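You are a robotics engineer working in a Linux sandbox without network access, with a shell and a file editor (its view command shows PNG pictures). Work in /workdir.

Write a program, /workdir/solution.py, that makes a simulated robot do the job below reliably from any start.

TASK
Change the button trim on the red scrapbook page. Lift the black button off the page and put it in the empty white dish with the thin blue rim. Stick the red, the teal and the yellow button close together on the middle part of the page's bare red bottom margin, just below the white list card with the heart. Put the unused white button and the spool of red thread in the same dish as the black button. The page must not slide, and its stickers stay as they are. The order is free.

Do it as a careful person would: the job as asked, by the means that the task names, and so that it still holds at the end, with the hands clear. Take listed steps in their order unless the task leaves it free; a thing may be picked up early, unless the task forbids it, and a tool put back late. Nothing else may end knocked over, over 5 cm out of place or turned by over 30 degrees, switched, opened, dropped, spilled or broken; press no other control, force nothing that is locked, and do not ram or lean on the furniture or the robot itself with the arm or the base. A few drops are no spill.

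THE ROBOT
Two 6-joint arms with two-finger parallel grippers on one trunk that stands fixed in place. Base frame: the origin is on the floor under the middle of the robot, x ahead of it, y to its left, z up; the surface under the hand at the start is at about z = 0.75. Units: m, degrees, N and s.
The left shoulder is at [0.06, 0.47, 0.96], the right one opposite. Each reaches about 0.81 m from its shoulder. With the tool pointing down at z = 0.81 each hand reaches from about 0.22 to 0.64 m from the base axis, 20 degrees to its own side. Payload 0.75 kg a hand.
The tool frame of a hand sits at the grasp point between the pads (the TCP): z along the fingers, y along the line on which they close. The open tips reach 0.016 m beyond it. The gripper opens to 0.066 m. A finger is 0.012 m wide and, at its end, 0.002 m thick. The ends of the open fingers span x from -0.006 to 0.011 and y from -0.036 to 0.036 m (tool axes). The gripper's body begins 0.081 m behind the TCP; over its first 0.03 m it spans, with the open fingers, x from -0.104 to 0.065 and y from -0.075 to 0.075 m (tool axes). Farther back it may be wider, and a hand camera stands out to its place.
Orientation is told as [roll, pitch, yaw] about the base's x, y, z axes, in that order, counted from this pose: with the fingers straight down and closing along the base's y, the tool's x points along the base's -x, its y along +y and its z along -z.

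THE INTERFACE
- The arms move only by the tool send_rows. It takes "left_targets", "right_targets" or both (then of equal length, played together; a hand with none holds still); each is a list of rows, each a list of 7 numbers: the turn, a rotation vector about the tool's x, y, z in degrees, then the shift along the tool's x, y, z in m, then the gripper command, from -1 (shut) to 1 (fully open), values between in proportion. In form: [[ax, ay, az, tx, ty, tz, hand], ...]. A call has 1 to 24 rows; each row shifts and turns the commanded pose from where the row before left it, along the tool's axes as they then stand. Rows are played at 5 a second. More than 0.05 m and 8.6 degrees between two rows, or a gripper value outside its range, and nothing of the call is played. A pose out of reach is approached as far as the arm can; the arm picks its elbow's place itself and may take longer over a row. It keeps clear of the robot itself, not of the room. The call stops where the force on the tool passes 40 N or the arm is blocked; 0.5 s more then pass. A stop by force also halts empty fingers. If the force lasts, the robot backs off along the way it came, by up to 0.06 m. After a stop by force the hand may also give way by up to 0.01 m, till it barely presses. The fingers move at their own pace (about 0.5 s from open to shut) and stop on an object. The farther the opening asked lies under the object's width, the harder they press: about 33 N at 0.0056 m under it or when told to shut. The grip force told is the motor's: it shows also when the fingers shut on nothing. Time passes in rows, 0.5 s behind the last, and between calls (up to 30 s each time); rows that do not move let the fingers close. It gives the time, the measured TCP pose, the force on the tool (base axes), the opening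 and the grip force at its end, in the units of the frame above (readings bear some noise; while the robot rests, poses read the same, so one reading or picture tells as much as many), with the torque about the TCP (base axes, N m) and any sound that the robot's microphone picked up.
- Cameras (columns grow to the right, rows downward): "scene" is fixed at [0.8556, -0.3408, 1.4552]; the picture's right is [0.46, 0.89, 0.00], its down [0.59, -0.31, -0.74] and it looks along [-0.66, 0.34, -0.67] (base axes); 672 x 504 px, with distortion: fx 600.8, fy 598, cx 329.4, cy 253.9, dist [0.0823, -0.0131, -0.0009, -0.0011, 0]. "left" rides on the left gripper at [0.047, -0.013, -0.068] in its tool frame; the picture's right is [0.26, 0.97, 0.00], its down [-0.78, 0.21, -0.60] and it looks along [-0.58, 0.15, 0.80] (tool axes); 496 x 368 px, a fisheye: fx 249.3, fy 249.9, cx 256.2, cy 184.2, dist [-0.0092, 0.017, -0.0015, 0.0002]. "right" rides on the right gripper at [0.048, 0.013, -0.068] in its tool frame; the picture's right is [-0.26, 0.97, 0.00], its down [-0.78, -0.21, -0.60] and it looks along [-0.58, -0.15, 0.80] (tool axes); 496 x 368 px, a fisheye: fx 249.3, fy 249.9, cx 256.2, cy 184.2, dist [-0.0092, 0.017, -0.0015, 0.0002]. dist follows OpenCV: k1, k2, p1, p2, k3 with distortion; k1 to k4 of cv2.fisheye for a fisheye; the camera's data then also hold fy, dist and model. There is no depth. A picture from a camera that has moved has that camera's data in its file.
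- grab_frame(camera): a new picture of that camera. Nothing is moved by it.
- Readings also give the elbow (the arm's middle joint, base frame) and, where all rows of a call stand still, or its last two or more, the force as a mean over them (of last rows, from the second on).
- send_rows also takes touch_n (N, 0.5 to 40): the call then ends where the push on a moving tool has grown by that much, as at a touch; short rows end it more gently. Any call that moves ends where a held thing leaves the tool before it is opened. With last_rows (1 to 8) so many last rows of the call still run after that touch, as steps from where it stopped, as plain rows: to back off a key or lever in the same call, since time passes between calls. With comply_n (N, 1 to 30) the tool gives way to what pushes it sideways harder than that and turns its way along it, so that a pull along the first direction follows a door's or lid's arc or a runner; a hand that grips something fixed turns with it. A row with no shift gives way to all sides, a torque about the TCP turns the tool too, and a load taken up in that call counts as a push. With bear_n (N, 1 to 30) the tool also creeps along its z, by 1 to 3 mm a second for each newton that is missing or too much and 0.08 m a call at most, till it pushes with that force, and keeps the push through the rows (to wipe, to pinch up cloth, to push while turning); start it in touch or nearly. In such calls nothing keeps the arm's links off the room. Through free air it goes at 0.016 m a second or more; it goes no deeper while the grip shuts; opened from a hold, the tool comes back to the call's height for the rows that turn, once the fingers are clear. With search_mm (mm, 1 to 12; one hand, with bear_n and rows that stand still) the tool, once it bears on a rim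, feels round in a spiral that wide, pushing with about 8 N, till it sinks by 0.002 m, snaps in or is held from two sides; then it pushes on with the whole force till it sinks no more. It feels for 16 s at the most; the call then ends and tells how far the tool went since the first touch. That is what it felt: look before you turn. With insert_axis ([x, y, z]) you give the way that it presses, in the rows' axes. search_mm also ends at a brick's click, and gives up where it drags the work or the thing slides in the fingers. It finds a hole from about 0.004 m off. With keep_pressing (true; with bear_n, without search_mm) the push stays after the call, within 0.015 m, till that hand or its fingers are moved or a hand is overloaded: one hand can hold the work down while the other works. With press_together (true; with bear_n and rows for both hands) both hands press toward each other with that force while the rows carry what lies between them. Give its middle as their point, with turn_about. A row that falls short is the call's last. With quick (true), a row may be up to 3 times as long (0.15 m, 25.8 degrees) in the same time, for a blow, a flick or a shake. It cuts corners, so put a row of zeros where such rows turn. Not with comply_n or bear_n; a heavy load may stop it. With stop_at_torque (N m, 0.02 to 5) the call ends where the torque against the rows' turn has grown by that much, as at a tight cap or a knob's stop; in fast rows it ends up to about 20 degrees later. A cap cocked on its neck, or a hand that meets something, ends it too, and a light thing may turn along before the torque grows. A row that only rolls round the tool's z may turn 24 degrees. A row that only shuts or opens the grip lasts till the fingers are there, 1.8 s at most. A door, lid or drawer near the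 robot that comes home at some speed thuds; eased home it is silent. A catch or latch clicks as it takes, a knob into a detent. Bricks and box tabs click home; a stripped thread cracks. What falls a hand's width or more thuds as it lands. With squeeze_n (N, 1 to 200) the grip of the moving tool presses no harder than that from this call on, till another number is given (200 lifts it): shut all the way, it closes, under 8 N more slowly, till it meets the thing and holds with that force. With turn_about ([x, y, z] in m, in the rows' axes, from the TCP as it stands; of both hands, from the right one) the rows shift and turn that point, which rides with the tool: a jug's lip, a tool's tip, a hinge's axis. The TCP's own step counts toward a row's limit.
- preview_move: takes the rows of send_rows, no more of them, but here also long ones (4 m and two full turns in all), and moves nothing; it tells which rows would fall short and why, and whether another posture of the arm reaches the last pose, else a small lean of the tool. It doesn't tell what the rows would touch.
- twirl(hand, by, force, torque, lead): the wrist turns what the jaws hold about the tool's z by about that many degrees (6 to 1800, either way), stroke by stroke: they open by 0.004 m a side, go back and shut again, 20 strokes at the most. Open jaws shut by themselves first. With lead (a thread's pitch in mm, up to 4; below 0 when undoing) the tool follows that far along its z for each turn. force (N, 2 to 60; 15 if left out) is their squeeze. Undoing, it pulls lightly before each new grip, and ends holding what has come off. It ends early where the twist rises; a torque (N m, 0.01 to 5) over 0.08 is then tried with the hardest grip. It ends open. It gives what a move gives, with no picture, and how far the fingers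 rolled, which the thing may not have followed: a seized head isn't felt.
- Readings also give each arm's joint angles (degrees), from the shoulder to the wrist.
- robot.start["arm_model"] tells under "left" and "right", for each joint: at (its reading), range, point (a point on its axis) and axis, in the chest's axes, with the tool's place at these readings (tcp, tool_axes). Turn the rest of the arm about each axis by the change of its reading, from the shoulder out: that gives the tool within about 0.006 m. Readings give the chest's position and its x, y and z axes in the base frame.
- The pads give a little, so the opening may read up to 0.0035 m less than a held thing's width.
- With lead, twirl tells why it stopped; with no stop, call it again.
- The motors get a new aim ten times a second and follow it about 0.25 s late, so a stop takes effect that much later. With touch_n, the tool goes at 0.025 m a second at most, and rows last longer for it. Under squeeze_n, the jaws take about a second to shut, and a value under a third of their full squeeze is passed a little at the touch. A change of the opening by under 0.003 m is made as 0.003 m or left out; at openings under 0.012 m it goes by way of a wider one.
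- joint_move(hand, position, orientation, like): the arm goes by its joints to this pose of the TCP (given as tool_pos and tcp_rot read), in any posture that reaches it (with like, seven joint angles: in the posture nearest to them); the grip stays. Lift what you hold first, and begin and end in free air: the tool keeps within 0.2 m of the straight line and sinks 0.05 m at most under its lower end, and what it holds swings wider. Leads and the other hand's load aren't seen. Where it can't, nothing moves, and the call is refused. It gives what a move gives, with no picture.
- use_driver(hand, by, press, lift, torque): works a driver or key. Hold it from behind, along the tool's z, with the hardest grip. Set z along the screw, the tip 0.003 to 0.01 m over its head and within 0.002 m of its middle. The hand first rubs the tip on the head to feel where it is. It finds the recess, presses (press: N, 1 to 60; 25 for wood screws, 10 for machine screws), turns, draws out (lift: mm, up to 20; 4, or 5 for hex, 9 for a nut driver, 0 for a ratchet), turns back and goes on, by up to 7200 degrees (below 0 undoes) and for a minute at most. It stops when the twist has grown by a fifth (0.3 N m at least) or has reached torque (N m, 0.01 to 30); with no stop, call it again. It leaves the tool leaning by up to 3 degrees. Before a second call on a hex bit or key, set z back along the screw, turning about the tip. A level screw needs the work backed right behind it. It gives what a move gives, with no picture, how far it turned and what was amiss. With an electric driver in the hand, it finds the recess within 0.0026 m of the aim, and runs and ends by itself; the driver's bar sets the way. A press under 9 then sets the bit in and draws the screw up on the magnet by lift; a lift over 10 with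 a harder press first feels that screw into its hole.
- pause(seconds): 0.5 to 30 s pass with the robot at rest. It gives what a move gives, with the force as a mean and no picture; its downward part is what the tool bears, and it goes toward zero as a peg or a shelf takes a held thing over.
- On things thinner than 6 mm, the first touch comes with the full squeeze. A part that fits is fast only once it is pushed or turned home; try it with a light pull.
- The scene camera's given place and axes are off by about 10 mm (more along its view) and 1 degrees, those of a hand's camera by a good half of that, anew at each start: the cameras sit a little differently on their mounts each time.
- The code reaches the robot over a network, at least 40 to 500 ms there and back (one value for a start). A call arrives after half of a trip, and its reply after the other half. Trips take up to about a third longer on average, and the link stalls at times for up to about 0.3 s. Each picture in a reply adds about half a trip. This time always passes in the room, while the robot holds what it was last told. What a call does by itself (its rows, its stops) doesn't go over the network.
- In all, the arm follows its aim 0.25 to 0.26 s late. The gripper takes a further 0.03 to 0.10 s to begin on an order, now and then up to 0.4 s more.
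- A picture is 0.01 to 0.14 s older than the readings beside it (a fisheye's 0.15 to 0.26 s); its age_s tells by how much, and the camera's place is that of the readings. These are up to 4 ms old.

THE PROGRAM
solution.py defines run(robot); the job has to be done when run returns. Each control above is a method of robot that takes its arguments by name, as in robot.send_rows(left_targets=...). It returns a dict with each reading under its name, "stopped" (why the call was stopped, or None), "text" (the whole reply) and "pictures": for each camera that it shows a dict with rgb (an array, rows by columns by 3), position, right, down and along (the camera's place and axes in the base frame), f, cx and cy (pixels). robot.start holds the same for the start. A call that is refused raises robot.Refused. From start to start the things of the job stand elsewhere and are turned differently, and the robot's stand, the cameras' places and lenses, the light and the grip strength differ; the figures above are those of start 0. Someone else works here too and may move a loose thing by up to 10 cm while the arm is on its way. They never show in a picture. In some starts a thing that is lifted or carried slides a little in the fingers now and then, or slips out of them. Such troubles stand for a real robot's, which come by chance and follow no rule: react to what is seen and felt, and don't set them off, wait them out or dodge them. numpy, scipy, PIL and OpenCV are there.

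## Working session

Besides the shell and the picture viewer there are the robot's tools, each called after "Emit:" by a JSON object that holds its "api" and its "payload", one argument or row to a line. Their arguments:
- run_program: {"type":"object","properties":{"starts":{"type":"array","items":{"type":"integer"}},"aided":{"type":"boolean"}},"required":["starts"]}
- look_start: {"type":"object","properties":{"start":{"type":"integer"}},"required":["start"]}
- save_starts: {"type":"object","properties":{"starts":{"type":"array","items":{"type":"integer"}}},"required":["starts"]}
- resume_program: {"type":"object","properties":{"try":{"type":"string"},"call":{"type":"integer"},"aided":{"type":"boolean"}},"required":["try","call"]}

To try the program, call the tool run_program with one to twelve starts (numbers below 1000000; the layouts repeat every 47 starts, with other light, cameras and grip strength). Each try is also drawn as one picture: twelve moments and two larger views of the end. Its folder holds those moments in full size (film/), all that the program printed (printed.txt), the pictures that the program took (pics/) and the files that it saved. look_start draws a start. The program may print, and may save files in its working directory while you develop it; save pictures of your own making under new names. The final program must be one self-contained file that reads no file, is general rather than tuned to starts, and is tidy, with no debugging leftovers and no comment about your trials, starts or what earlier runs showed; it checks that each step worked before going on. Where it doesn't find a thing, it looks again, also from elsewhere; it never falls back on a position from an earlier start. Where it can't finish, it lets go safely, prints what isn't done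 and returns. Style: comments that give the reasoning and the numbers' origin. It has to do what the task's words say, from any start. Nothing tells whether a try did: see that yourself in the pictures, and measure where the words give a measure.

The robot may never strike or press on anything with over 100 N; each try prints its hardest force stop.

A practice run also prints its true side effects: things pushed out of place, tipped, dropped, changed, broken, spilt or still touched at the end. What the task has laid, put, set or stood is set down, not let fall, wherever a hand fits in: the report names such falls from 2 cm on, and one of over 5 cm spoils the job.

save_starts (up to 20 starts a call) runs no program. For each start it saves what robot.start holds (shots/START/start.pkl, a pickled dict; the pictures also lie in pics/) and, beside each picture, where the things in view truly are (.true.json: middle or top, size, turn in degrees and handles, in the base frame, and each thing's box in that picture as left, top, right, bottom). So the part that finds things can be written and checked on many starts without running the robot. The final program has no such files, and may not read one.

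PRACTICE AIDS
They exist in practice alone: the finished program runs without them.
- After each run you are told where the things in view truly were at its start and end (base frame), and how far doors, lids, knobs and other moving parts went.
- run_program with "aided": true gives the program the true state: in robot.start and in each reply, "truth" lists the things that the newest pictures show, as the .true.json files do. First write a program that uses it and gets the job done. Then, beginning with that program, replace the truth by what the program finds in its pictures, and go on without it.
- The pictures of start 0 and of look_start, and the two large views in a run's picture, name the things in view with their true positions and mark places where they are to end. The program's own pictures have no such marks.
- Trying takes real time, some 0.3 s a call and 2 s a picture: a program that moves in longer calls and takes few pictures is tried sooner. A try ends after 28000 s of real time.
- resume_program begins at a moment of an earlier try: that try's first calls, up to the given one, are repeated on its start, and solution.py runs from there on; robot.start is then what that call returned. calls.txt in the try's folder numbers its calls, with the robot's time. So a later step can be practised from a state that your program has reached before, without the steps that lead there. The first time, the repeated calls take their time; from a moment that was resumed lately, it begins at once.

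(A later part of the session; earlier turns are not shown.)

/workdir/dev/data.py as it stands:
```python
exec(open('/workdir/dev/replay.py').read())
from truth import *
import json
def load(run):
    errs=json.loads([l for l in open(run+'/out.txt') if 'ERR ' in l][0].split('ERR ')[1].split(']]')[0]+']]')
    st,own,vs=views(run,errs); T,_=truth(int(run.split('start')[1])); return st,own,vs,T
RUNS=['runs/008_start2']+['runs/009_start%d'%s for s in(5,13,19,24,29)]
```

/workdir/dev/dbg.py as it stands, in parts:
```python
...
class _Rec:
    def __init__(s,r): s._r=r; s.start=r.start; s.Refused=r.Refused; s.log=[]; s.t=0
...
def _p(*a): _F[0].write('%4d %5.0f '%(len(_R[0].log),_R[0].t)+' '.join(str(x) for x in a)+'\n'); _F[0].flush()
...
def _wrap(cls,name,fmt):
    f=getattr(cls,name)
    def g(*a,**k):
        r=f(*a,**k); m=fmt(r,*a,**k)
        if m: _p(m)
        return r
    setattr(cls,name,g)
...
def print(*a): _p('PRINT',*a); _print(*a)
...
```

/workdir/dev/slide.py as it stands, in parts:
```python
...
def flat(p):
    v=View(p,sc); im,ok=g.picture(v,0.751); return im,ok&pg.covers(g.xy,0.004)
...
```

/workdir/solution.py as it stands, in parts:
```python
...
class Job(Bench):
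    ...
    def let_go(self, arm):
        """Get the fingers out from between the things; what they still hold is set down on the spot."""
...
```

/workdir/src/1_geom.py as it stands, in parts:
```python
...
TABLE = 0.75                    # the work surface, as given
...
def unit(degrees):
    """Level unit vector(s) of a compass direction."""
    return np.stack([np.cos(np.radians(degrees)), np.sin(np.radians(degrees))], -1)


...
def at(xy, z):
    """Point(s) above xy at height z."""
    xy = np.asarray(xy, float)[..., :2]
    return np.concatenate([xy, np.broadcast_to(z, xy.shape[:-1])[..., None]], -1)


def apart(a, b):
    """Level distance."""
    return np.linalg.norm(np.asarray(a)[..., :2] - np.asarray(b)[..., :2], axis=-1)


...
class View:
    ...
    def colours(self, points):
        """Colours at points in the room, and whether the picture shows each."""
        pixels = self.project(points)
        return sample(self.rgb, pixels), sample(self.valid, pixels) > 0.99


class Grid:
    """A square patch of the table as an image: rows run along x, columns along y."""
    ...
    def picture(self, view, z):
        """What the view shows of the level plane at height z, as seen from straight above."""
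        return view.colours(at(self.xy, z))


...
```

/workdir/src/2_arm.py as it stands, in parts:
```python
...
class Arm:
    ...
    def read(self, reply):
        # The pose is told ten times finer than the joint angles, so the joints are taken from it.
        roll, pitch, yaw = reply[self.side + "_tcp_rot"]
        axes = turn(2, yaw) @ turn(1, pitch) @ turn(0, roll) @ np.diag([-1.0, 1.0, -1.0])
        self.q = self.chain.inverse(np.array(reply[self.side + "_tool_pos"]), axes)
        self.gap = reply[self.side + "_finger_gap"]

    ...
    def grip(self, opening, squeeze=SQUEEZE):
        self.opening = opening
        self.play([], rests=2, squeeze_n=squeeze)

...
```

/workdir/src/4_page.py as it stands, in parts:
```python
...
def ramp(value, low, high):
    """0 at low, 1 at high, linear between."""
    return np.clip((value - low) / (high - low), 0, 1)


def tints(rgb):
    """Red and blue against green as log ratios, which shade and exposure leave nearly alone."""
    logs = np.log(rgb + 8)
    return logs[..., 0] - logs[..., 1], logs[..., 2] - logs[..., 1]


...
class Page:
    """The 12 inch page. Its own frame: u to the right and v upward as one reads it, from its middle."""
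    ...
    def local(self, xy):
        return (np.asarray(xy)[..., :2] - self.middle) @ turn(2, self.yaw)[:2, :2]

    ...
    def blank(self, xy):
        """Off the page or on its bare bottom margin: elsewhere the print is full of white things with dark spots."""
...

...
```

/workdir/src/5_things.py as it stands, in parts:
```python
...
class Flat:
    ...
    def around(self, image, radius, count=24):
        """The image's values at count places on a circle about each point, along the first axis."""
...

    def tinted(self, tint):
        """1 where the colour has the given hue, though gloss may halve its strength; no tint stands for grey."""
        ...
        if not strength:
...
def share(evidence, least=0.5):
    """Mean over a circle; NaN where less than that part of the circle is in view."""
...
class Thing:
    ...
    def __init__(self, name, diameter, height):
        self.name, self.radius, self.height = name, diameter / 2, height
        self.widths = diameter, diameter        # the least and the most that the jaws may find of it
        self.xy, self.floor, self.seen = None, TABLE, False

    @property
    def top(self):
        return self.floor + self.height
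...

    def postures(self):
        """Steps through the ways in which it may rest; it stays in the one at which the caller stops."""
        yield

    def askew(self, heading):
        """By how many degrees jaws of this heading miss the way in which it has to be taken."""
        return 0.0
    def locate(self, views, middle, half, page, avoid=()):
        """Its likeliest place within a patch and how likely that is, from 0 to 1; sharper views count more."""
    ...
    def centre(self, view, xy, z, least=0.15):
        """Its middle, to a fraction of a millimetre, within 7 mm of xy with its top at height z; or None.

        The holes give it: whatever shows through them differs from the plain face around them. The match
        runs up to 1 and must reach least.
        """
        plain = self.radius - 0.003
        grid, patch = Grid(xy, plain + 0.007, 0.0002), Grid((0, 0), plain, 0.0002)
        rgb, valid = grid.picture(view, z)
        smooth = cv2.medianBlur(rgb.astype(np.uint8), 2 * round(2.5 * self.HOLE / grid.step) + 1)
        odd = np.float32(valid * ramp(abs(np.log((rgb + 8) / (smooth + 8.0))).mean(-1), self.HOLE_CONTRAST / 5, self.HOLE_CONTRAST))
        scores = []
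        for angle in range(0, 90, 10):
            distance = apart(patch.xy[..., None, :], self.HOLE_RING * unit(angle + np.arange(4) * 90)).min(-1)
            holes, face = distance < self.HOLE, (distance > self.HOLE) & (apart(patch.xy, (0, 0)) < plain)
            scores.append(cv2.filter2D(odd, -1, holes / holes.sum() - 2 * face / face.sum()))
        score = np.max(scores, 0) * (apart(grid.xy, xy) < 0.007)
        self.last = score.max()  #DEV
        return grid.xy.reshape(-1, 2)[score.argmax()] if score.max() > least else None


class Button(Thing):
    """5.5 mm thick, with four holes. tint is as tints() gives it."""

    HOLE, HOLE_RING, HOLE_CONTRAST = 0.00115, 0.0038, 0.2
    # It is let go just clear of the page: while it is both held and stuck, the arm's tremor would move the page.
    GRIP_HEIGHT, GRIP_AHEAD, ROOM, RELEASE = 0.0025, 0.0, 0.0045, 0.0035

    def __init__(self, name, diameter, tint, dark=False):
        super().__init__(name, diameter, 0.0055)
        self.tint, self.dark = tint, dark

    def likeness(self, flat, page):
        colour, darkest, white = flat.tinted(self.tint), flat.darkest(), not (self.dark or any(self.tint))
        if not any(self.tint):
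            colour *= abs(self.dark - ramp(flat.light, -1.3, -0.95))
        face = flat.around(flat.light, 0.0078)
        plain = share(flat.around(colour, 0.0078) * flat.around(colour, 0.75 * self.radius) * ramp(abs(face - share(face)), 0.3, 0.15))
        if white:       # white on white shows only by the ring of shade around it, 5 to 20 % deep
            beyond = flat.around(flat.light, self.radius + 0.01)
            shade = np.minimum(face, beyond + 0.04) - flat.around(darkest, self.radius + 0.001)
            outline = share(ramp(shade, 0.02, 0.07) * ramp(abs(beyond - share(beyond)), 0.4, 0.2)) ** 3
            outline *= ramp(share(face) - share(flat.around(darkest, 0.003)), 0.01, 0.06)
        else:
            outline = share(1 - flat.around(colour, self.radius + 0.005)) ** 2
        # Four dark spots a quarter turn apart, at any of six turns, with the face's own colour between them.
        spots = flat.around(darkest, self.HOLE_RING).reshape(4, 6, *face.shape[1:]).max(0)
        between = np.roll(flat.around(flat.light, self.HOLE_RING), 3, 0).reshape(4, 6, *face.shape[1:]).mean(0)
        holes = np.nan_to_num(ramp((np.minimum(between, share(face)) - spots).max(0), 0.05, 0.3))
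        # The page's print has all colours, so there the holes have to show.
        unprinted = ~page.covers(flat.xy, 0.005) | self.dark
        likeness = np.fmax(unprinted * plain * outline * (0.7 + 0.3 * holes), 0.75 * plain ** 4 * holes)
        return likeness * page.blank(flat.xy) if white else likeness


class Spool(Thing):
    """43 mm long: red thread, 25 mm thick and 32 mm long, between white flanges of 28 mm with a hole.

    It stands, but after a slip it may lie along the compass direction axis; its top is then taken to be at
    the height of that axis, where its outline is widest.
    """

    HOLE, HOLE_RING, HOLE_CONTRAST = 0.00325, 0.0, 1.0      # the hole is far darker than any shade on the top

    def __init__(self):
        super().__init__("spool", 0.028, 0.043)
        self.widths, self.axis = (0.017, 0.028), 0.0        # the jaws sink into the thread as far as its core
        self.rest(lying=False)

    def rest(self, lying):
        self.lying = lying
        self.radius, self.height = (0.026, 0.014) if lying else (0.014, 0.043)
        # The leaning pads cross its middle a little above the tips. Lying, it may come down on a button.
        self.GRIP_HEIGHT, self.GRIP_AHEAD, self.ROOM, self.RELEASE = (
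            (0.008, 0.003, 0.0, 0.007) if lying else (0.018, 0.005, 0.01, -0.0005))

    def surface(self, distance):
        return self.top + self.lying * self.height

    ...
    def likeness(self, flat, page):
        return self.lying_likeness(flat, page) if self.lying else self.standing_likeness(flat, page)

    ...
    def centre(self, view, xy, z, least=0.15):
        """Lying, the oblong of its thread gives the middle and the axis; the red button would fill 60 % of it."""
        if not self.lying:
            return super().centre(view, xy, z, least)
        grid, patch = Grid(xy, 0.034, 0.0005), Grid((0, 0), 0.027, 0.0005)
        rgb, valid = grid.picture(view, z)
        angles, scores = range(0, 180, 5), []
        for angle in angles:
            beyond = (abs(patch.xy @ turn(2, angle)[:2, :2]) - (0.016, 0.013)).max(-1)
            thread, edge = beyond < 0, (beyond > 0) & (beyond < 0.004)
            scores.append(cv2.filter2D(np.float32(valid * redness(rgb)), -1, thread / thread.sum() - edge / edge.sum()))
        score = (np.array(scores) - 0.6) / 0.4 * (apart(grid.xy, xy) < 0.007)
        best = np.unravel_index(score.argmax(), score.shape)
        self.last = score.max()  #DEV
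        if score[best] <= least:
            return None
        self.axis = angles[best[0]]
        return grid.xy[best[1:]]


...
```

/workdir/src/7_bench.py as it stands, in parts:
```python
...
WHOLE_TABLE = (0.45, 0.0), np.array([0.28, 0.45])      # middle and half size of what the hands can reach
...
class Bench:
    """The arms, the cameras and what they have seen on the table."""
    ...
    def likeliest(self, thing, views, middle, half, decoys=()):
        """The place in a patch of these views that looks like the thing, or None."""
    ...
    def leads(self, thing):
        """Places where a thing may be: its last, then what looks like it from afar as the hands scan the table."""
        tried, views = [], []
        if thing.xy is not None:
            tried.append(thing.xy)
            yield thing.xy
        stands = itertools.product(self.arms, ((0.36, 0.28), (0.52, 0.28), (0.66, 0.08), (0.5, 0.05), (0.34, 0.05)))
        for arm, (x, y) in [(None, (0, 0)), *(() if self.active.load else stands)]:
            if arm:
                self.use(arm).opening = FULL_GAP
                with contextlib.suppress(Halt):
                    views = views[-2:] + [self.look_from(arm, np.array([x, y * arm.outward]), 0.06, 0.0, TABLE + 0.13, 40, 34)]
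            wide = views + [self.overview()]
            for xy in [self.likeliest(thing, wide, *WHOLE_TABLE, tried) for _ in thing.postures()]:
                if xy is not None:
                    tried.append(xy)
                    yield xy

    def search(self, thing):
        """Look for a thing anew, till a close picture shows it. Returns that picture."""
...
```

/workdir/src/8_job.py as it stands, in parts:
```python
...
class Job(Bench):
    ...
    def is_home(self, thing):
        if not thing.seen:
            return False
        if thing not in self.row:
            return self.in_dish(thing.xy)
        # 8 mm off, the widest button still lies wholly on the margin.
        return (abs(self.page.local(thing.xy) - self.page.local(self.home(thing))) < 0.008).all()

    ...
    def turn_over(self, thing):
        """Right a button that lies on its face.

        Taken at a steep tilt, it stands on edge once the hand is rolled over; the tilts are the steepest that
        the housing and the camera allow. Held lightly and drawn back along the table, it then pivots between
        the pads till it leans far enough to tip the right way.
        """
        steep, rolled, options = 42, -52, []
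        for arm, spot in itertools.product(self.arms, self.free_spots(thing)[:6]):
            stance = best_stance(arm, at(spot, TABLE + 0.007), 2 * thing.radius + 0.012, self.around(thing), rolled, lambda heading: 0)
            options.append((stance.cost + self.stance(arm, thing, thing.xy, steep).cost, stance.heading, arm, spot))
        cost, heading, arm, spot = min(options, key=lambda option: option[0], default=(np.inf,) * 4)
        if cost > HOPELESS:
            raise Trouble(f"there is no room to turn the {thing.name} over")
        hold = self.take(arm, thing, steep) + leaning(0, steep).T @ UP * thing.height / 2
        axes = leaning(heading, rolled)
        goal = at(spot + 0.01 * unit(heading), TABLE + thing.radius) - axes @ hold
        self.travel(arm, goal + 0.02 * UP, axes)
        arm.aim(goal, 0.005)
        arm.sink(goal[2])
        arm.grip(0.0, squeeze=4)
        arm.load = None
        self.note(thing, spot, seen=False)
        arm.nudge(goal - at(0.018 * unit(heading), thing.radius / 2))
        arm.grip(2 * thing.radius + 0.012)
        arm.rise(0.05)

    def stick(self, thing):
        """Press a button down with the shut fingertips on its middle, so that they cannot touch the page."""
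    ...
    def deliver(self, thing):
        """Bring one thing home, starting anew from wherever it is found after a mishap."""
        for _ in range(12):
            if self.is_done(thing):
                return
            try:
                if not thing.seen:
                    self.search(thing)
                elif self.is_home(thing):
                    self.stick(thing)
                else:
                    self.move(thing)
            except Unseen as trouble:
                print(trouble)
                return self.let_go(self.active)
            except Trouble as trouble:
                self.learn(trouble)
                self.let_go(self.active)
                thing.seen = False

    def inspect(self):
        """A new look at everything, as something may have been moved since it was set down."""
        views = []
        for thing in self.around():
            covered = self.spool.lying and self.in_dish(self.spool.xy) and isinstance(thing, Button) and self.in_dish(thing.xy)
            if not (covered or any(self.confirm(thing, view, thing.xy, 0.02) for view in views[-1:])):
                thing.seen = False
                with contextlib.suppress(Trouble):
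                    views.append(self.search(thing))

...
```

View /workdir/pics/show.png

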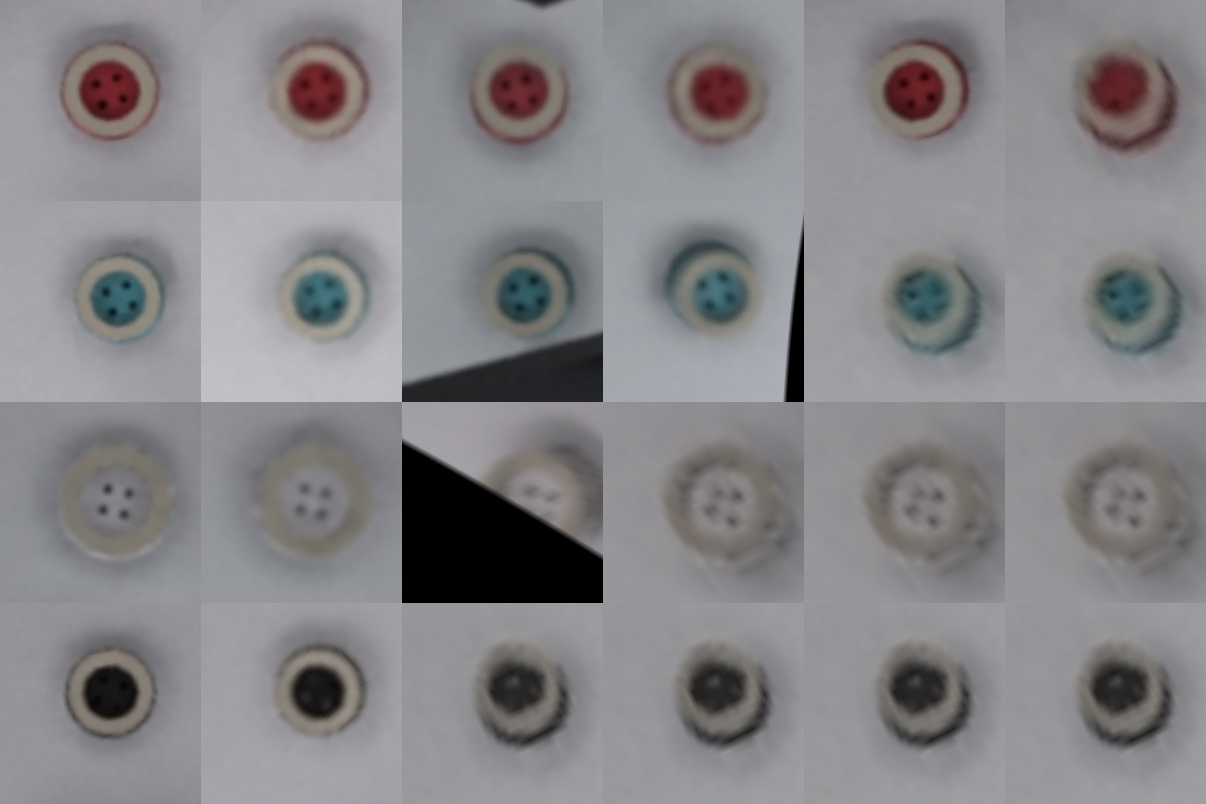

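```bash
cd /workdir; python3 - <<'E'
p='src/5_things.py'; s=open(p).read()
def rep(a,b):
    global s
    assert s.count(a)==1,(a,s.count(a)); s=s.replace(a,b)
rep('''        self.xy, self.floor, self.seen = None, TABLE, False

''','''        self.xy, self.floor, self.seen = None, TABLE, False
        self.rest(fallen=False)

''')
rep('''    def postures(self):
        """Steps through the ways in which it may rest; it stays in the one at which the caller stops."""
        yield
''','''    def rest(self, fallen):
        """Take it to be upright, or as it may come to lie after a slip."""
        self.fallen = fallen

    def postures(self):
        """Steps through the two ways in which it may rest; it stays in the one at which the caller stops."""
        for _ in range(2):
            yield
            self.rest(not self.fallen)
''')
rep('''        plain = self.radius - 0.003
''','''        plain = 0.0057 if self.fallen else self.radius - 0.003
''')
rep('''    """5.5 mm thick, with four holes. tint is as tints() gives it."""''',
'''    """5.5 mm thick, with four holes. tint is as tints() gives it.

    Fallen, it lies on its face and shows a pale ring of glue from 0.6 to 0.95 of its radius.
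    """''')
rep('''        face = flat.around(flat.light, 0.0078)
        plain = share(flat.around(colour, 0.0078)''','''        if self.fallen and not white:
            ring = flat.around(flat.light, 0.77 * self.radius)
            pale = flat.around(flat.tinted((0, 0)) * ramp(flat.light, -1.5, -1.1), 0.77 * self.radius)
            core = flat.around(colour, 0.001) * flat.around(colour, 0.4 * self.radius)
            return share(core) * share(pale * ramp(abs(ring - share(ring)), 0.3, 0.15)) * np.where(page.blank(flat.xy), 1, 0.7)
        face = flat.around(flat.light, 0.0078)
        plain = share(flat.around(colour, 0.0078)''')
rep('''        return likeness * page.blank(flat.xy) if white else likeness
''','''        return likeness * page.blank(flat.xy) if white else likeness

    def centre(self, view, xy, z, least=0.15):
        """The holes show from either side; the ring of glue has to bear out which side is up."""
        middle = super().centre(view, xy, z, least)
        if middle is None:
            return None
        rgb, shown = view.colours(at(middle + np.multiply.outer((0.0052, 0.77 * self.radius), unit(np.arange(0, 360, 15))), z))
        core, ring = np.ma.median(np.ma.array(np.log(rgb + 8), mask=np.dstack([~shown] * 3)), axis=1)
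        self.contrast = (ring - core).max()  #DEV
        return middle if bool((ring - core).max() > 0.4) == self.fallen else None
''')
rep('''        self.rest(lying=False)

    def rest(self, lying):
        self.lying = lying
        self.radius, self.height = (0.026, 0.014) if lying else''','''
    def rest(self, fallen):
        self.fallen = fallen
        self.radius, self.height = (0.026, 0.014) if fallen else''')
rep("0.007) if lying else","0.007) if fallen else")
rep('''    def postures(self):
        for _ in range(2):
            yield
            self.rest(not self.lying)

''','')
s=s.replace('self.lying *','self.fallen *').replace('self.lying else','self.fallen else').replace('not self.lying:','not self.fallen:')
open(p,'w').write(s)
p='src/8_job.py'; s=open(p).read()
rep('self.spool.lying','self.spool.fallen')
rep('''        # 8 mm off, the widest button still lies wholly on the margin.
        return (abs''','''        # 8 mm off, the widest button still lies wholly on the margin.
        return not thing.fallen and (abs''')
rep('''                    self.stick(thing)
''','''                    self.stick(thing)
                elif thing.fallen and thing in self.row:
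                    self.turn_over(thing)
''')
rep("arm.grip(0.0, squeeze=4)","arm.grip(0.0, squeeze=2)")
open(p,'w').write(s)
E
grep -n "lying" src/*.py; cat dev/truth.py | head -30
cat > dev/t10.py <<'E'
exec(open('dev/data.py').read())
def bench(run):
    st,own,vs,T=load(run)
    class R: start=st
    b=Bench(R); l=[l for l in open(run+'/out.txt') if '  page ' in l][0]; m=re.search(r'\[(.*)\] (\S+)',l)
    b.page=Page.__new__(Page); b.page.middle=np.array(m[1].split(),float)/1e3; b.page.yaw=float(m[2]); return b,vs,T
if __name__=='__main__':
  b,vs,T=bench('runs/026_start15')
  for t,xy,calls in ((b.red,(0.404,0.034),(59,61,91,93,130,132,237,239,241)),(b.teal,(0.49,-0.027),(91,93,130,132,200,241)),(b.white,(0.371,-0.126),(200,202,241)),(b.black,(0.373,0.088),(237,239,241))):
    for c in calls:
        v=[v for v in vs if v.call==c][0]; out=[]
        for f in (False,True):
            t.rest(f); p,s=t.locate([v],*WHOLE_TABLE,b.page,[np.array([0.283,-0.163])]); t.contrast=np.nan; m=t.centre(v,p,0.7555,0.0)
            out.append('fallen %d: off %3.0f like %.2f holes %.2f contrast %.2f %s'%(f,apart(p,xy)*1e3,s,t.last,t.contrast,'ok' if m is not None else '--'))
        print(t.name,c,' | '.join(out))
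E
python3 dev/t10.py 2>&1 | grep -v Warn
```

```text
src/5_things.py:197:        return self.lying_likeness(flat, page) if self.fallen else self.standing_likeness(flat, page)
src/5_things.py:215:    def lying_likeness(flat, page):
import json,glob,pickle,numpy as np
def truth(s):
    T={}; other=[]
    seen=[]
    for c in('scene','left','right'):
        for t in json.load(open(f'/workdir/shots/{s}/pics/000_{c}.true.json'))['things']:
            p=t.get('centre',t.get('top'))
            if (t['name'],p) in seen: continue
            seen.append((t['name'],p)); n=t['name']
            if n=='self-adhesive button':
                d=round(t['size'][0]*1000); k={25:'red',28:'yellow',30:'white'}.get(d) or ('black' if t['foot_top_z'][0]>0.751 else 'teal'); T[k]=t
            elif n=='bead dish': T['dish']=t
            elif n=='thread spool': T['spool']=t
            elif n=='page bottom margin': T['margin']=t
            elif n=='scrapbook page': T['page']=t
            else: other.append(t)
    return T,other
def P(t): return np.array(t.get('centre',t.get('top')))[:2]
red button 59 fallen 0: off  13 like 0.20 holes 0.20 contrast 0.12 ok | fallen 1: off   3 like 0.95 holes 0.60 contrast 1.30 ok
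red button 61 fallen 0: off 252 like 0.17 holes 0.09 contrast 1.09 -- | fallen 1: off   4 like 0.95 holes 0.55 contrast 1.27 ok
red button 91 fallen 0: off   7 like 0.28 holes 0.48 contrast 0.88 -- | fallen 1: off   4 like 0.93 holes 0.62 contrast 0.91 ok
red button 93 fallen 0: off 251 like 0.21 holes 0.12 contrast 0.49 -- | fallen 1: off   4 like 0.95 holes 0.54 contrast 1.10 ok
red button 130 fallen 0: off   8 like 0.16 holes 0.55 contrast 0.98 -- | fallen 1: off   4 like 0.95 holes 0.54 contrast 1.03 ok
red button 132 fallen 0: off   2 like 0.17 holes 0.62 contrast 1.06 -- | fallen 1: off   4 like 0.95 holes 0.60 contrast 1.06 ok
red button 237 fallen 0: off  12 like 0.21 holes 0.36 contrast 1.30 -- | fallen 1: off   3 like 0.95 holes 0.46 contrast 1.37 ok
red button 239 fallen 0: off  13 like 0.22 holes 0.23 contrast 0.14 ok | fallen 1: off   6 like 0.95 holes 0.16 contrast 0.77 ok
red button 241 fallen 0: off 250 like 0.22 holes 0.10 contrast 0.77 -- | fallen 1: off   4 like 0.82 holes 0.18 contrast 0.39 --
teal button 91 fallen 0: off  12 like 0.17 holes 0.47 contrast 0.93 -- | fallen 1: off   4 like 0.95 holes 0.53 contrast 0.97 ok
teal button 93 fallen 0: off   8 like 0.15 holes 0.57 contrast 0.88 -- | fallen 1: off   6 like 0.95 holes 0.51 contrast 0.88 ok
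teal button 130 fallen 0: off  10 like 0.25 holes 0.21 contrast 0.65 -- | fallen 1: off   6 like 0.95 holes 0.47 contrast 0.90 ok
teal button 132 fallen 0: off 215 like 0.02 holes 0.23 contrast 0.05 ok | fallen 1: off 209 like 0.35 holes 0.13 contrast -0.02 --
teal button 200 fallen 0: off   6 like 0.21 holes 0.63 contrast 0.53 -- | fallen 1: off   4 like 0.95 holes 0.52 contrast 0.53 ok
teal button 241 fallen 0: off  14 like 0.18 holes 0.27 contrast 0.49 -- | fallen 1: off   6 like 0.85 holes 0.40 contrast 0.51 ok
white button 200 fallen 0: off   3 like 0.71 holes 0.91 contrast 0.04 ok | fallen 1: off   3 like 0.71 holes 0.71 contrast 0.05 --
white button 202 fallen 0: off   3 like 0.57 holes 0.83 contrast -0.01 ok | fallen 1: off   3 like 0.57 holes 0.66 contrast -0.01 --
white button 241 fallen 0: off 144 like 0.50 holes 0.19 contrast 0.02 ok | fallen 1: off 144 like 0.50 holes 0.09 contrast 0.03 --
black button 237 fallen 0: off 171 like 0.14 holes 0.19 contrast 1.04 -- | fallen 1: off  17 like 0.94 holes 0.22 contrast 1.71 ok
black button 239 fallen 0: off 162 like 0.43 holes 0.13 contrast 0.90 -- | fallen 1: off  19 like 0.95 holes 0.02 contrast 0.10 --
black button 241 fallen 0: off 172 like 0.17 holes 0.10 contrast 0.07 ok | fallen 1: off  19 like 0.55 holes 0.21 contrast 0.45 ok
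```

```bash
cd /workdir; python3 - <<'E'
p='src/5_things.py'; s=open(p).read()
def rep(a,b):
    global s
    assert s.count(a)==1,(a,s.count(a)); s=s.replace(a,b)
rep('''        plain = 0.0057 if self.fallen else self.radius - 0.003
''','''        plain = self.radius - 0.003
''')
rep('''        """The holes show from either side; the ring of glue has to bear out which side is up."""
        middle = super().centre(view, xy, z, least)
        if middle is None:
            return None
''','''        """Fallen, the ring gives the middle. Either way, the ring has to bear out which side is up."""
        if self.fallen:
            grid, distance = Grid(xy, self.radius + 0.007, 0.0004), apart(Grid((0, 0), 0.014, 0.0004).xy, (0, 0)) / self.radius
            core, ring = distance < 0.57, (distance > 0.57) & (distance < 0.9)
            score = cv2.filter2D(np.log(grid.picture(view, z)[0].min(-1) + 8), -1, ring / ring.sum() - core / core.sum())
            middle = grid.xy.reshape(-1, 2)[(score * (apart(grid.xy, xy) < 0.007)).argmax()]
            self.last = score.max()  #DEV
        else:
            middle = super().centre(view, xy, z, least)
        if middle is None:
            return None
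''')
open(p,'w').write(s)
E
python3 dev/t10.py 2>&1 | grep -v Warn | cut -d'|' -f2
cat > dev/t11.py <<'E'
from t10 import *
import warnings; warnings.simplefilter('ignore')
for run in sys.argv[1:]:
    b,vs,T=bench(run); fp={}; con={}
    for v in vs[::2]:
        mid=v.position[:2] if v.name!='scene' else np.array([0.5,0]); half=0.15 if v.name!='scene' else 0.3
        for t in (b.red,b.teal,b.yellow,b.black,b.white):
            t.rest(False); p,s=t.locate([v],mid,half,b.page,[])
            if s>0.5 and t.pixel_ok(v) if hasattr(t,'pixel_ok') else s>0.5:
                t.contrast=np.nan; t.centre(v,p,0.7555,0.0)
                if t.last>0.5: con.setdefault(t.name,[]).append((round(float(t.contrast),2),v.call))
            if t is b.white: continue
            t.rest(True); p,s=t.locate([v],mid,half,b.page,[])
            if s>0.4: fp.setdefault(t.name,[]).append((round(float(s),2),v.call,(b.page.local(p)*1e3).round().tolist(),t.centre(v,p,0.7555) is not None))
    print(run); print('  contrast',{k:sorted(x)[-2:] for k,x in con.items()})
    for k,x in fp.items(): print('  false',k,len(x),sorted(x)[-3:])
E
export PYTHONPATH=dev; (python3 dev/t11.py runs/023_start16 runs/023_start20 runs/022_start7 > /tmp/a.txt 2>&1 &  python3 dev/t11.py runs/023_start21 runs/022_start12 runs/022_start29 > /tmp/b.txt 2>&1; wait); cat /tmp/a.txt /tmp/b.txt
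```

```text
 fallen 1: off   3 like 0.95 holes 1.11 contrast 1.28 ok
 fallen 1: off   4 like 0.95 holes 1.02 contrast 1.31 ok
 fallen 1: off   4 like 0.93 holes 0.79 contrast 0.92 ok
 fallen 1: off   4 like 0.95 holes 0.89 contrast 1.11 ok
 fallen 1: off   4 like 0.95 holes 0.85 contrast 1.03 ok
 fallen 1: off   4 like 0.95 holes 0.86 contrast 1.08 ok
 fallen 1: off   3 like 0.95 holes 1.15 contrast 1.38 ok
 fallen 1: off   6 like 0.95 holes 0.83 contrast 1.03 ok
 fallen 1: off   4 like 0.82 holes 0.77 contrast 0.95 ok
 fallen 1: off   4 like 0.95 holes 0.81 contrast 0.99 ok
 fallen 1: off   6 like 0.95 holes 0.74 contrast 0.87 ok
 fallen 1: off   6 like 0.95 holes 0.77 contrast 0.93 ok
 fallen 1: off 209 like 0.35 holes 0.71 contrast 0.91 ok
 fallen 1: off   4 like 0.95 holes 0.57 contrast 0.68 ok
 fallen 1: off   6 like 0.85 holes 0.61 contrast 0.70 ok
 fallen 1: off   3 like 0.71 holes 0.07 contrast 0.09 --
 fallen 1: off   3 like 0.57 holes 0.08 contrast 0.12 --
 fallen 1: off 144 like 0.50 holes 0.58 contrast 0.04 --
 fallen 1: off  17 like 0.94 holes 1.40 contrast 1.71 ok
 fallen 1: off  19 like 0.95 holes 1.23 contrast 1.56 ok
 fallen 1: off  19 like 0.55 holes 0.73 contrast 0.88 ok
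Traceback (most recent call last):
  File "/workdir/dev/t11.py", line 1, in <module>
    from t10 import *
  File "/workdir/dev/t10.py", line 1, in <module>
    exec(open('dev/data.py').read())
    ~~~~^^^^^^^^^^^^^^^^^^^^^^^^^^^^
  File "<string>", line 1, in <module>
  File "<string>", line 3, in <module>
  File "<string>", line 12, in <module>
ModuleNotFoundError: No module named 'cv2'
Traceback (most recent call last):
  File "/workdir/dev/t11.py", line 1, in <module>
    from t10 import *
  File "/workdir/dev/t10.py", line 1, in <module>
    exec(open('dev/data.py').read())
    ~~~~^^^^^^^^^^^^^^^^^^^^^^^^^^^^
  File "<string>", line 1, in <module>
  File "<string>", line 3, in <module>
  File "<string>", line 12, in <module>
ModuleNotFoundError: No module named 'cv2'
```

```bash
cd /workdir; (python3 dev/t11.py runs/023_start16 runs/023_start20 runs/022_start7 > /tmp/a.txt 2>&1 &  python3 dev/t11.py runs/023_start21 runs/022_start12 runs/022_start29 > /tmp/b.txt 2>&1; wait); cat /tmp/a.txt /tmp/b.txt
```

```text
runs/023_start16
  contrast {'red button': [(0.01, 247), (0.02, 74)], 'teal button': [(0.04, 5), (0.04, 12)], 'yellow button': [(0.23, 20), (0.28, 5)], 'black button': [(0.06, 202), (0.06, 211)], 'white button': [(0.05, 243), (0.19, 215)]}
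  false red button 23 [(0.52, 61, [-112.0, -146.0], True), (0.52, 87, [76.0, -147.0], False), (0.55, 34, [143.0, -155.0], True)]
  false teal button 7 [(0.45, 74, [-167.0, -239.0], False), (0.46, 8, [-159.0, -237.0], False), (0.47, 5, [-168.0, -229.0], False)]
  false yellow button 3 [(0.42, 28, [115.0, -282.0], False), (0.43, 16, [118.0, -274.0], False), (0.44, 34, [119.0, -287.0], False)]
  false black button 1 [(0.68, 243, [7.0, -291.0], True)]
runs/023_start20
  contrast {'yellow button': [(0.1, 7), (0.13, 19)], 'white button': [(0.04, 244), (0.11, 221)], 'black button': [(0.05, 204), (0.05, 217)], 'teal button': [(-0.0, 119), (0.09, 27)], 'red button': [(0.03, 69), (0.07, 82)]}
  false black button 2 [(0.52, 4, [-92.0, -316.0], False), (0.56, 221, [61.0, -356.0], True)]
  false red button 23 [(0.5, 115, [77.0, -146.0], False), (0.51, 143, [-6.0, -42.0], True), (0.53, 217, [202.0, -408.0], True)]
  false yellow button 7 [(0.43, 23, [41.0, -225.0], True), (0.44, 27, [34.0, -218.0], False), (0.47, 31, [37.0, -213.0], True)]
  false teal button 6 [(0.47, 19, [-87.0, -302.0], False), (0.47, 27, [-90.0, -305.0], False), (0.49, 69, [-95.0, -305.0], False)]
runs/022_start7
  contrast {'teal button': [(0.06, 28), (0.08, 8)], 'yellow button': [(0.05, 42), (0.09, 20)], 'black button': [(0.1, 16), (0.11, 157)], 'red button': [(0.0, 8), (0.05, 136)], 'white button': [(0.06, 222), (0.16, 198)]}
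  false teal button 12 [(0.71, 166, [-431.0, -65.0], False), (0.74, 162, [-432.0, -64.0], False), (0.75, 65, [-100.0, -258.0], False)]
  false red button 19 [(0.5, 128, [-8.0, -44.0], True), (0.52, 53, [74.0, -147.0], True), (0.52, 226, [-23.0, -45.0], True)]
  false yellow button 4 [(0.42, 20, [108.0, -230.0], False), (0.42, 32, [123.0, -225.0], True), (0.44, 28, [121.0, -234.0], False)]
  false black button 4 [(0.45, 166, [-370.0, -75.0], True), (0.48, 162, [-369.0, -75.0], True), (0.54, 32, [68.0, -361.0], False)]
runs/023_start21
  contrast {'red button': [(0.07, 28), (0.11, 5)], 'yellow button': [(0.07, 8), (0.22, 20)], 'black button': [(0.03, 97), (0.03, 192)], 'white button': [(0.04, 218), (0.04, 222)], 'teal button': [(-0.03, 253), (0.05, 24)]}
  false red button 18 [(0.5, 154, [-8.0, -39.0], True), (0.5, 253, [-141.0, -128.0], True), (0.51, 49, [-8.0, -43.0], True)]
  false teal button 3 [(0.42, 5, [-223.0, -239.0], False), (0.46, 24, [-228.0, -231.0], False), (0.48, 20, [-229.0, -247.0], False)]
  false yellow button 5 [(0.42, 16, [49.0, -242.0], False), (0.43, 28, [51.0, -238.0], False), (0.44, 32, [52.0, -237.0], False)]
  false black button 3 [(0.43, 235, [13.0, -357.0], True), (0.44, 197, [250.0, -211.0], False), (0.46, 248, [-93.0, -499.0], False)]
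runs/022_start12
  contrast {'red button': [(0.08, 202), (0.08, 223)], 'teal button': [(0.02, 186), (0.05, 24)], 'yellow button': [(0.11, 5), (0.24, 8)], 'black button': [(0.06, 275), (0.11, 248)], 'white button': [(0.09, 287), (0.09, 312)]}
  false red button 28 [(0.53, 143, [-6.0, -41.0], True), (0.54, 55, [83.0, -147.0], True), (0.63, 163, [142.0, -146.0], True)]
  false teal button 5 [(0.47, 24, [-209.0, -250.0], False), (0.47, 128, [-208.0, -259.0], False), (0.48, 5, [-211.0, -252.0], False)]
  false yellow button 3 [(0.41, 8, [170.0, -236.0], False), (0.41, 16, [168.0, -240.0], False), (0.46, 33, [171.0, -244.0], False)]
  false black button 2 [(0.42, 78, [-55.0, -556.0], False), (0.46, 301, [-120.0, -306.0], True)]
runs/022_start29
  contrast {'yellow button': [(0.19, 4), (0.23, 7)], 'white button': [(0.07, 239), (0.15, 215)], 'black button': [(0.06, 11), (0.07, 211)], 'teal button': [(0.02, 23), (0.03, 111)], 'red button': [(0.04, 27), (0.05, 76)]}
  false red button 22 [(0.5, 86, [-141.0, -130.0], True), (0.67, 141, [-8.0, -45.0], True), (0.68, 226, [10.0, -384.0], True)]
  false yellow button 6 [(0.45, 41, [126.0, -218.0], False), (0.47, 4, [128.0, 61.0], False), (0.66, 11, [134.0, -205.0], True)]
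  false black button 6 [(0.54, 215, [53.0, -415.0], False), (0.56, 239, [-104.0, -502.0], False), (0.58, 76, [-32.0, -425.0], True)]
  false teal button 4 [(0.48, 23, [-185.0, -262.0], False), (0.7, 180, [-433.0, -63.0], False), (0.84, 176, [-434.0, -64.0], False)]
```

```bash
cd /workdir; python3 - <<'E'
p='src/5_things.py'; s=open(p).read()
def rep(a,b):
    global s
    assert s.count(a)==1,(a,s.count(a)); s=s.replace(a,b)
a=s.index("        if self.fallen and not white:"); b=s.index("        face = flat.around(flat.light, 0.0078)")
s=s[:a]+'''        if self.fallen:
            return self.back_likeness(flat, colour)
'''+s[b:]
rep('''    def centre(self, view, xy, z, least=0.15):
        """Fallen, the ring gives''','''    def back_likeness(self, flat, colour):
        """Its colour within the ring, which is evenly pale and some 10 % less blue than the table."""
        ring = 0.77 * self.radius
        light = flat.around(flat.light, ring)
        pale = flat.around(flat.tinted((0, 0)), ring) * ramp(light, -1.5, -1.1) * ramp(abs(light - share(light)), 0.3, 0.15)
        beige = ramp(share(flat.around(flat.blue, self.radius + 0.005) - flat.around(flat.blue, ring)), 0.02, 0.05)
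        return (share(flat.around(colour, 0.001) * flat.around(colour, 0.4 * self.radius)) * share(pale)) ** 3 * beige

    def centre(self, view, xy, z, least=0.15):
        """Fallen, the ring gives''')
a=s.index("        rgb, shown = view.colours(at(middle + np.multiply"); b=s.index("class Spool")
s=s[:a]+'''        # In its darkest channel the ring is brighter than the core by 0.7 and more; a face varies by under 0.3.
        rgb, shown = view.colours(at(middle + np.multiply.outer((0.005, 0.77 * self.radius), unit(np.arange(0, 360, 15))), z))
        core, ring = np.log(rgb.min(-1) + 8)
        ringed = (ring > core + 0.4)[shown.all(0)]
        self.contrast = ringed.mean()  #DEV
        return middle if (ringed.sum() > 0.8 * len(ringed)) == self.fallen else None


'''+s[b:]
open(p,'w').write(s)
E
python3 dev/t10.py 2>&1 | grep -v -e Warn -e ret; (python3 dev/t11.py runs/023_start16 runs/023_start20 runs/022_start7 > /tmp/a.txt 2>&1 &  python3 dev/t11.py runs/023_start21 runs/022_start12 runs/022_start29 > /tmp/b.txt 2>&1; wait); cat /tmp/a.txt /tmp/b.txt
```

```text
red button 59 fallen 0: off  13 like 0.20 holes 0.20 contrast 0.08 ok | fallen 1: off   3 like 0.95 holes 1.11 contrast 1.00 ok
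red button 61 fallen 0: off 252 like 0.17 holes 0.09 contrast 0.33 ok | fallen 1: off   4 like 0.95 holes 1.02 contrast 1.00 ok
red button 91 fallen 0: off   7 like 0.28 holes 0.48 contrast 1.00 -- | fallen 1: off   4 like 0.89 holes 0.79 contrast 1.00 ok
red button 93 fallen 0: off 251 like 0.21 holes 0.12 contrast 0.25 ok | fallen 1: off   4 like 0.95 holes 0.89 contrast 1.00 ok
red button 130 fallen 0: off   8 like 0.16 holes 0.55 contrast 1.00 -- | fallen 1: off   4 like 0.95 holes 0.85 contrast 1.00 ok
red button 132 fallen 0: off   2 like 0.17 holes 0.62 contrast 1.00 -- | fallen 1: off   4 like 0.95 holes 0.86 contrast 1.00 ok
red button 237 fallen 0: off  12 like 0.21 holes 0.36 contrast 1.00 -- | fallen 1: off   3 like 0.95 holes 1.15 contrast 1.00 ok
red button 239 fallen 0: off  13 like 0.22 holes 0.23 contrast 0.12 ok | fallen 1: off   6 like 0.95 holes 0.83 contrast 1.00 ok
red button 241 fallen 0: off 250 like 0.22 holes 0.10 contrast 0.58 ok | fallen 1: off   4 like 0.80 holes 0.77 contrast 1.00 ok
teal button 91 fallen 0: off  12 like 0.17 holes 0.47 contrast 1.00 -- | fallen 1: off   4 like 0.95 holes 0.81 contrast 1.00 ok
teal button 93 fallen 0: off   8 like 0.15 holes 0.57 contrast 1.00 -- | fallen 1: off   6 like 0.95 holes 0.74 contrast 1.00 ok
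teal button 130 fallen 0: off  10 like 0.25 holes 0.21 contrast 0.50 ok | fallen 1: off   6 like 0.95 holes 0.77 contrast 1.00 ok
teal button 132 fallen 0: off 215 like 0.02 holes 0.23 contrast 0.00 ok | fallen 1: off 209 like 0.16 holes 0.71 contrast 0.79 --
teal button 200 fallen 0: off   6 like 0.21 holes 0.63 contrast 0.75 ok | fallen 1: off   4 like 0.95 holes 0.57 contrast 1.00 ok
teal button 241 fallen 0: off  14 like 0.18 holes 0.27 contrast 0.50 ok | fallen 1: off   6 like 0.84 holes 0.61 contrast 1.00 ok
white button 200 fallen 0: off   3 like 0.71 holes 0.91 contrast 0.00 ok | fallen 1: off 152 like 0.95 holes 1.01 contrast nan --
white button 202 fallen 0: off   3 like 0.57 holes 0.83 contrast 0.00 ok | fallen 1: off   5 like 0.95 holes 0.07 contrast 0.00 --
white button 241 fallen 0: off 144 like 0.50 holes 0.19 contrast 0.17 ok | fallen 1: off 367 like 0.90 holes 1.51 contrast 0.00 --
black button 237 fallen 0: off 171 like 0.14 holes 0.19 contrast 0.33 ok | fallen 1: off  17 like 0.92 holes 1.40 contrast 1.00 ok
black button 239 fallen 0: off 162 like 0.43 holes 0.13 contrast 0.67 ok | fallen 1: off  19 like 0.94 holes 1.23 contrast 1.00 ok
black button 241 fallen 0: off 172 like 0.17 holes 0.10 contrast 0.29 ok | fallen 1: off  19 like 0.24 holes 0.73 contrast 1.00 ok
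runs/023_start16
  contrast {'red button': [(0.08, 146), (0.12, 154)], 'teal button': [(0.05, 74), (0.12, 112)], 'yellow button': [(0.29, 20), (0.38, 5)], 'black button': [(0.12, 211), (0.17, 202)], 'white button': [(0.25, 211), (0.25, 215)]}
runs/023_start20
  contrast {'yellow button': [(0.21, 250), (0.25, 7)], 'white button': [(0.25, 213), (0.38, 221)], 'black button': [(0.17, 213), (0.21, 204)], 'teal button': [(0.08, 82), (0.08, 152)], 'red button': [(0.08, 159), (0.08, 250)]}
runs/022_start7
  contrast {'teal button': [(0.08, 16), (0.12, 121)], 'yellow button': [(0.17, 128), (0.21, 20)], 'black button': [(0.25, 184), (0.29, 194)], 'red button': [(0.12, 121), (0.12, 136)], 'white button': [(0.25, 194), (0.33, 198)]}
runs/023_start21
  contrast {'red button': [(0.08, 164), (0.08, 253)], 'yellow button': [(0.29, 8), (0.38, 20)], 'black button': [(0.21, 192), (0.21, 218)], 'white button': [(0.12, 197), (0.25, 218)], 'teal button': [(0.08, 109), (0.08, 253)]}
runs/022_start12
  contrast {'red button': [(0.17, 202), (0.17, 223)], 'teal button': [(0.12, 153), (0.12, 318)], 'yellow button': [(0.21, 5), (0.25, 8)], 'black button': [(0.12, 275), (0.17, 103)], 'white button': [(0.04, 263), (0.17, 283)]}
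runs/022_start29
  contrast {'yellow button': [(0.21, 4), (0.33, 7)], 'white button': [(0.29, 211), (0.58, 215)], 'black button': [(0.17, 198), (0.21, 211)], 'teal button': [(0.0, 245), (0.08, 111)], 'red button': [(0.08, 107), (0.08, 148)]}
```

```bash
cd /workdir; python3 - <<'E'
p='src/5_things.py'; s=open(p).read()
def rep(a,b):
    global s
    assert s.count(a)==1,(a,s.count(a)); s=s.replace(a,b)
rep('''        self.tint, self.dark = tint, dark

    def likeness(self, flat, page):
        colour, darkest, white = flat.tinted(self.tint), flat.darkest(), not (self.dark or any(self.tint))
''','''
    def rest(self, fallen):
        self.fallen = fallen and not self.white     # the white one looks much the same from either side

    def likeness(self, flat, page):
        colour, darkest = flat.tinted(self.tint), flat.darkest()
''')
rep('''        super().__init__(name, diameter, 0.0055)
''','''        self.tint, self.dark, self.white = tint, dark, not (dark or any(tint))
        super().__init__(name, diameter, 0.0055)
''')
rep("        if white:       # white","        if self.white:      # white")
rep("page.blank(flat.xy) if white else","page.blank(flat.xy) if self.white else")
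rep("        self.contrast = ringed.mean()  #DEV\n","")
open(p,'w').write(s)
p='src/7_bench.py'; s=open(p).read()
rep('''            for xy in [self.likeliest(thing, wide, *WHOLE_TABLE, tried) for _ in thing.postures()]:
                if xy is not None:
''','''            for _ in thing.postures():
                xy = self.likeliest(thing, wide, *WHOLE_TABLE, tried)
                if xy is not None:
''')
open(p,'w').write(s)
E
cat > dev/exp8.py <<'E'
_survey=Job.survey
def survey(j):
    _survey(j)
    for t in (j.teal,j.yellow,j.red,j.black):
        for i in range(3):
            try:
                if not t.seen: j.search(t)
                j.turn_over(t); break
            except Trouble as e: print(e); j.let_go(j.active); t.seen=False
    _p('UPSET DONE')
Job.survey=survey
E
cat >> dev/dbg.py <<'E'
_wrap(Job,'turn_over',lambda r,s,t:'TURNED %s (fallen was %s)'%(t.name,t.fallen))
E
cat src/*.py dev/exp8.py dev/dbg.py > solution.py; python3 -c "exec(open('solution.py').read())"
```

```text
(no output)
```

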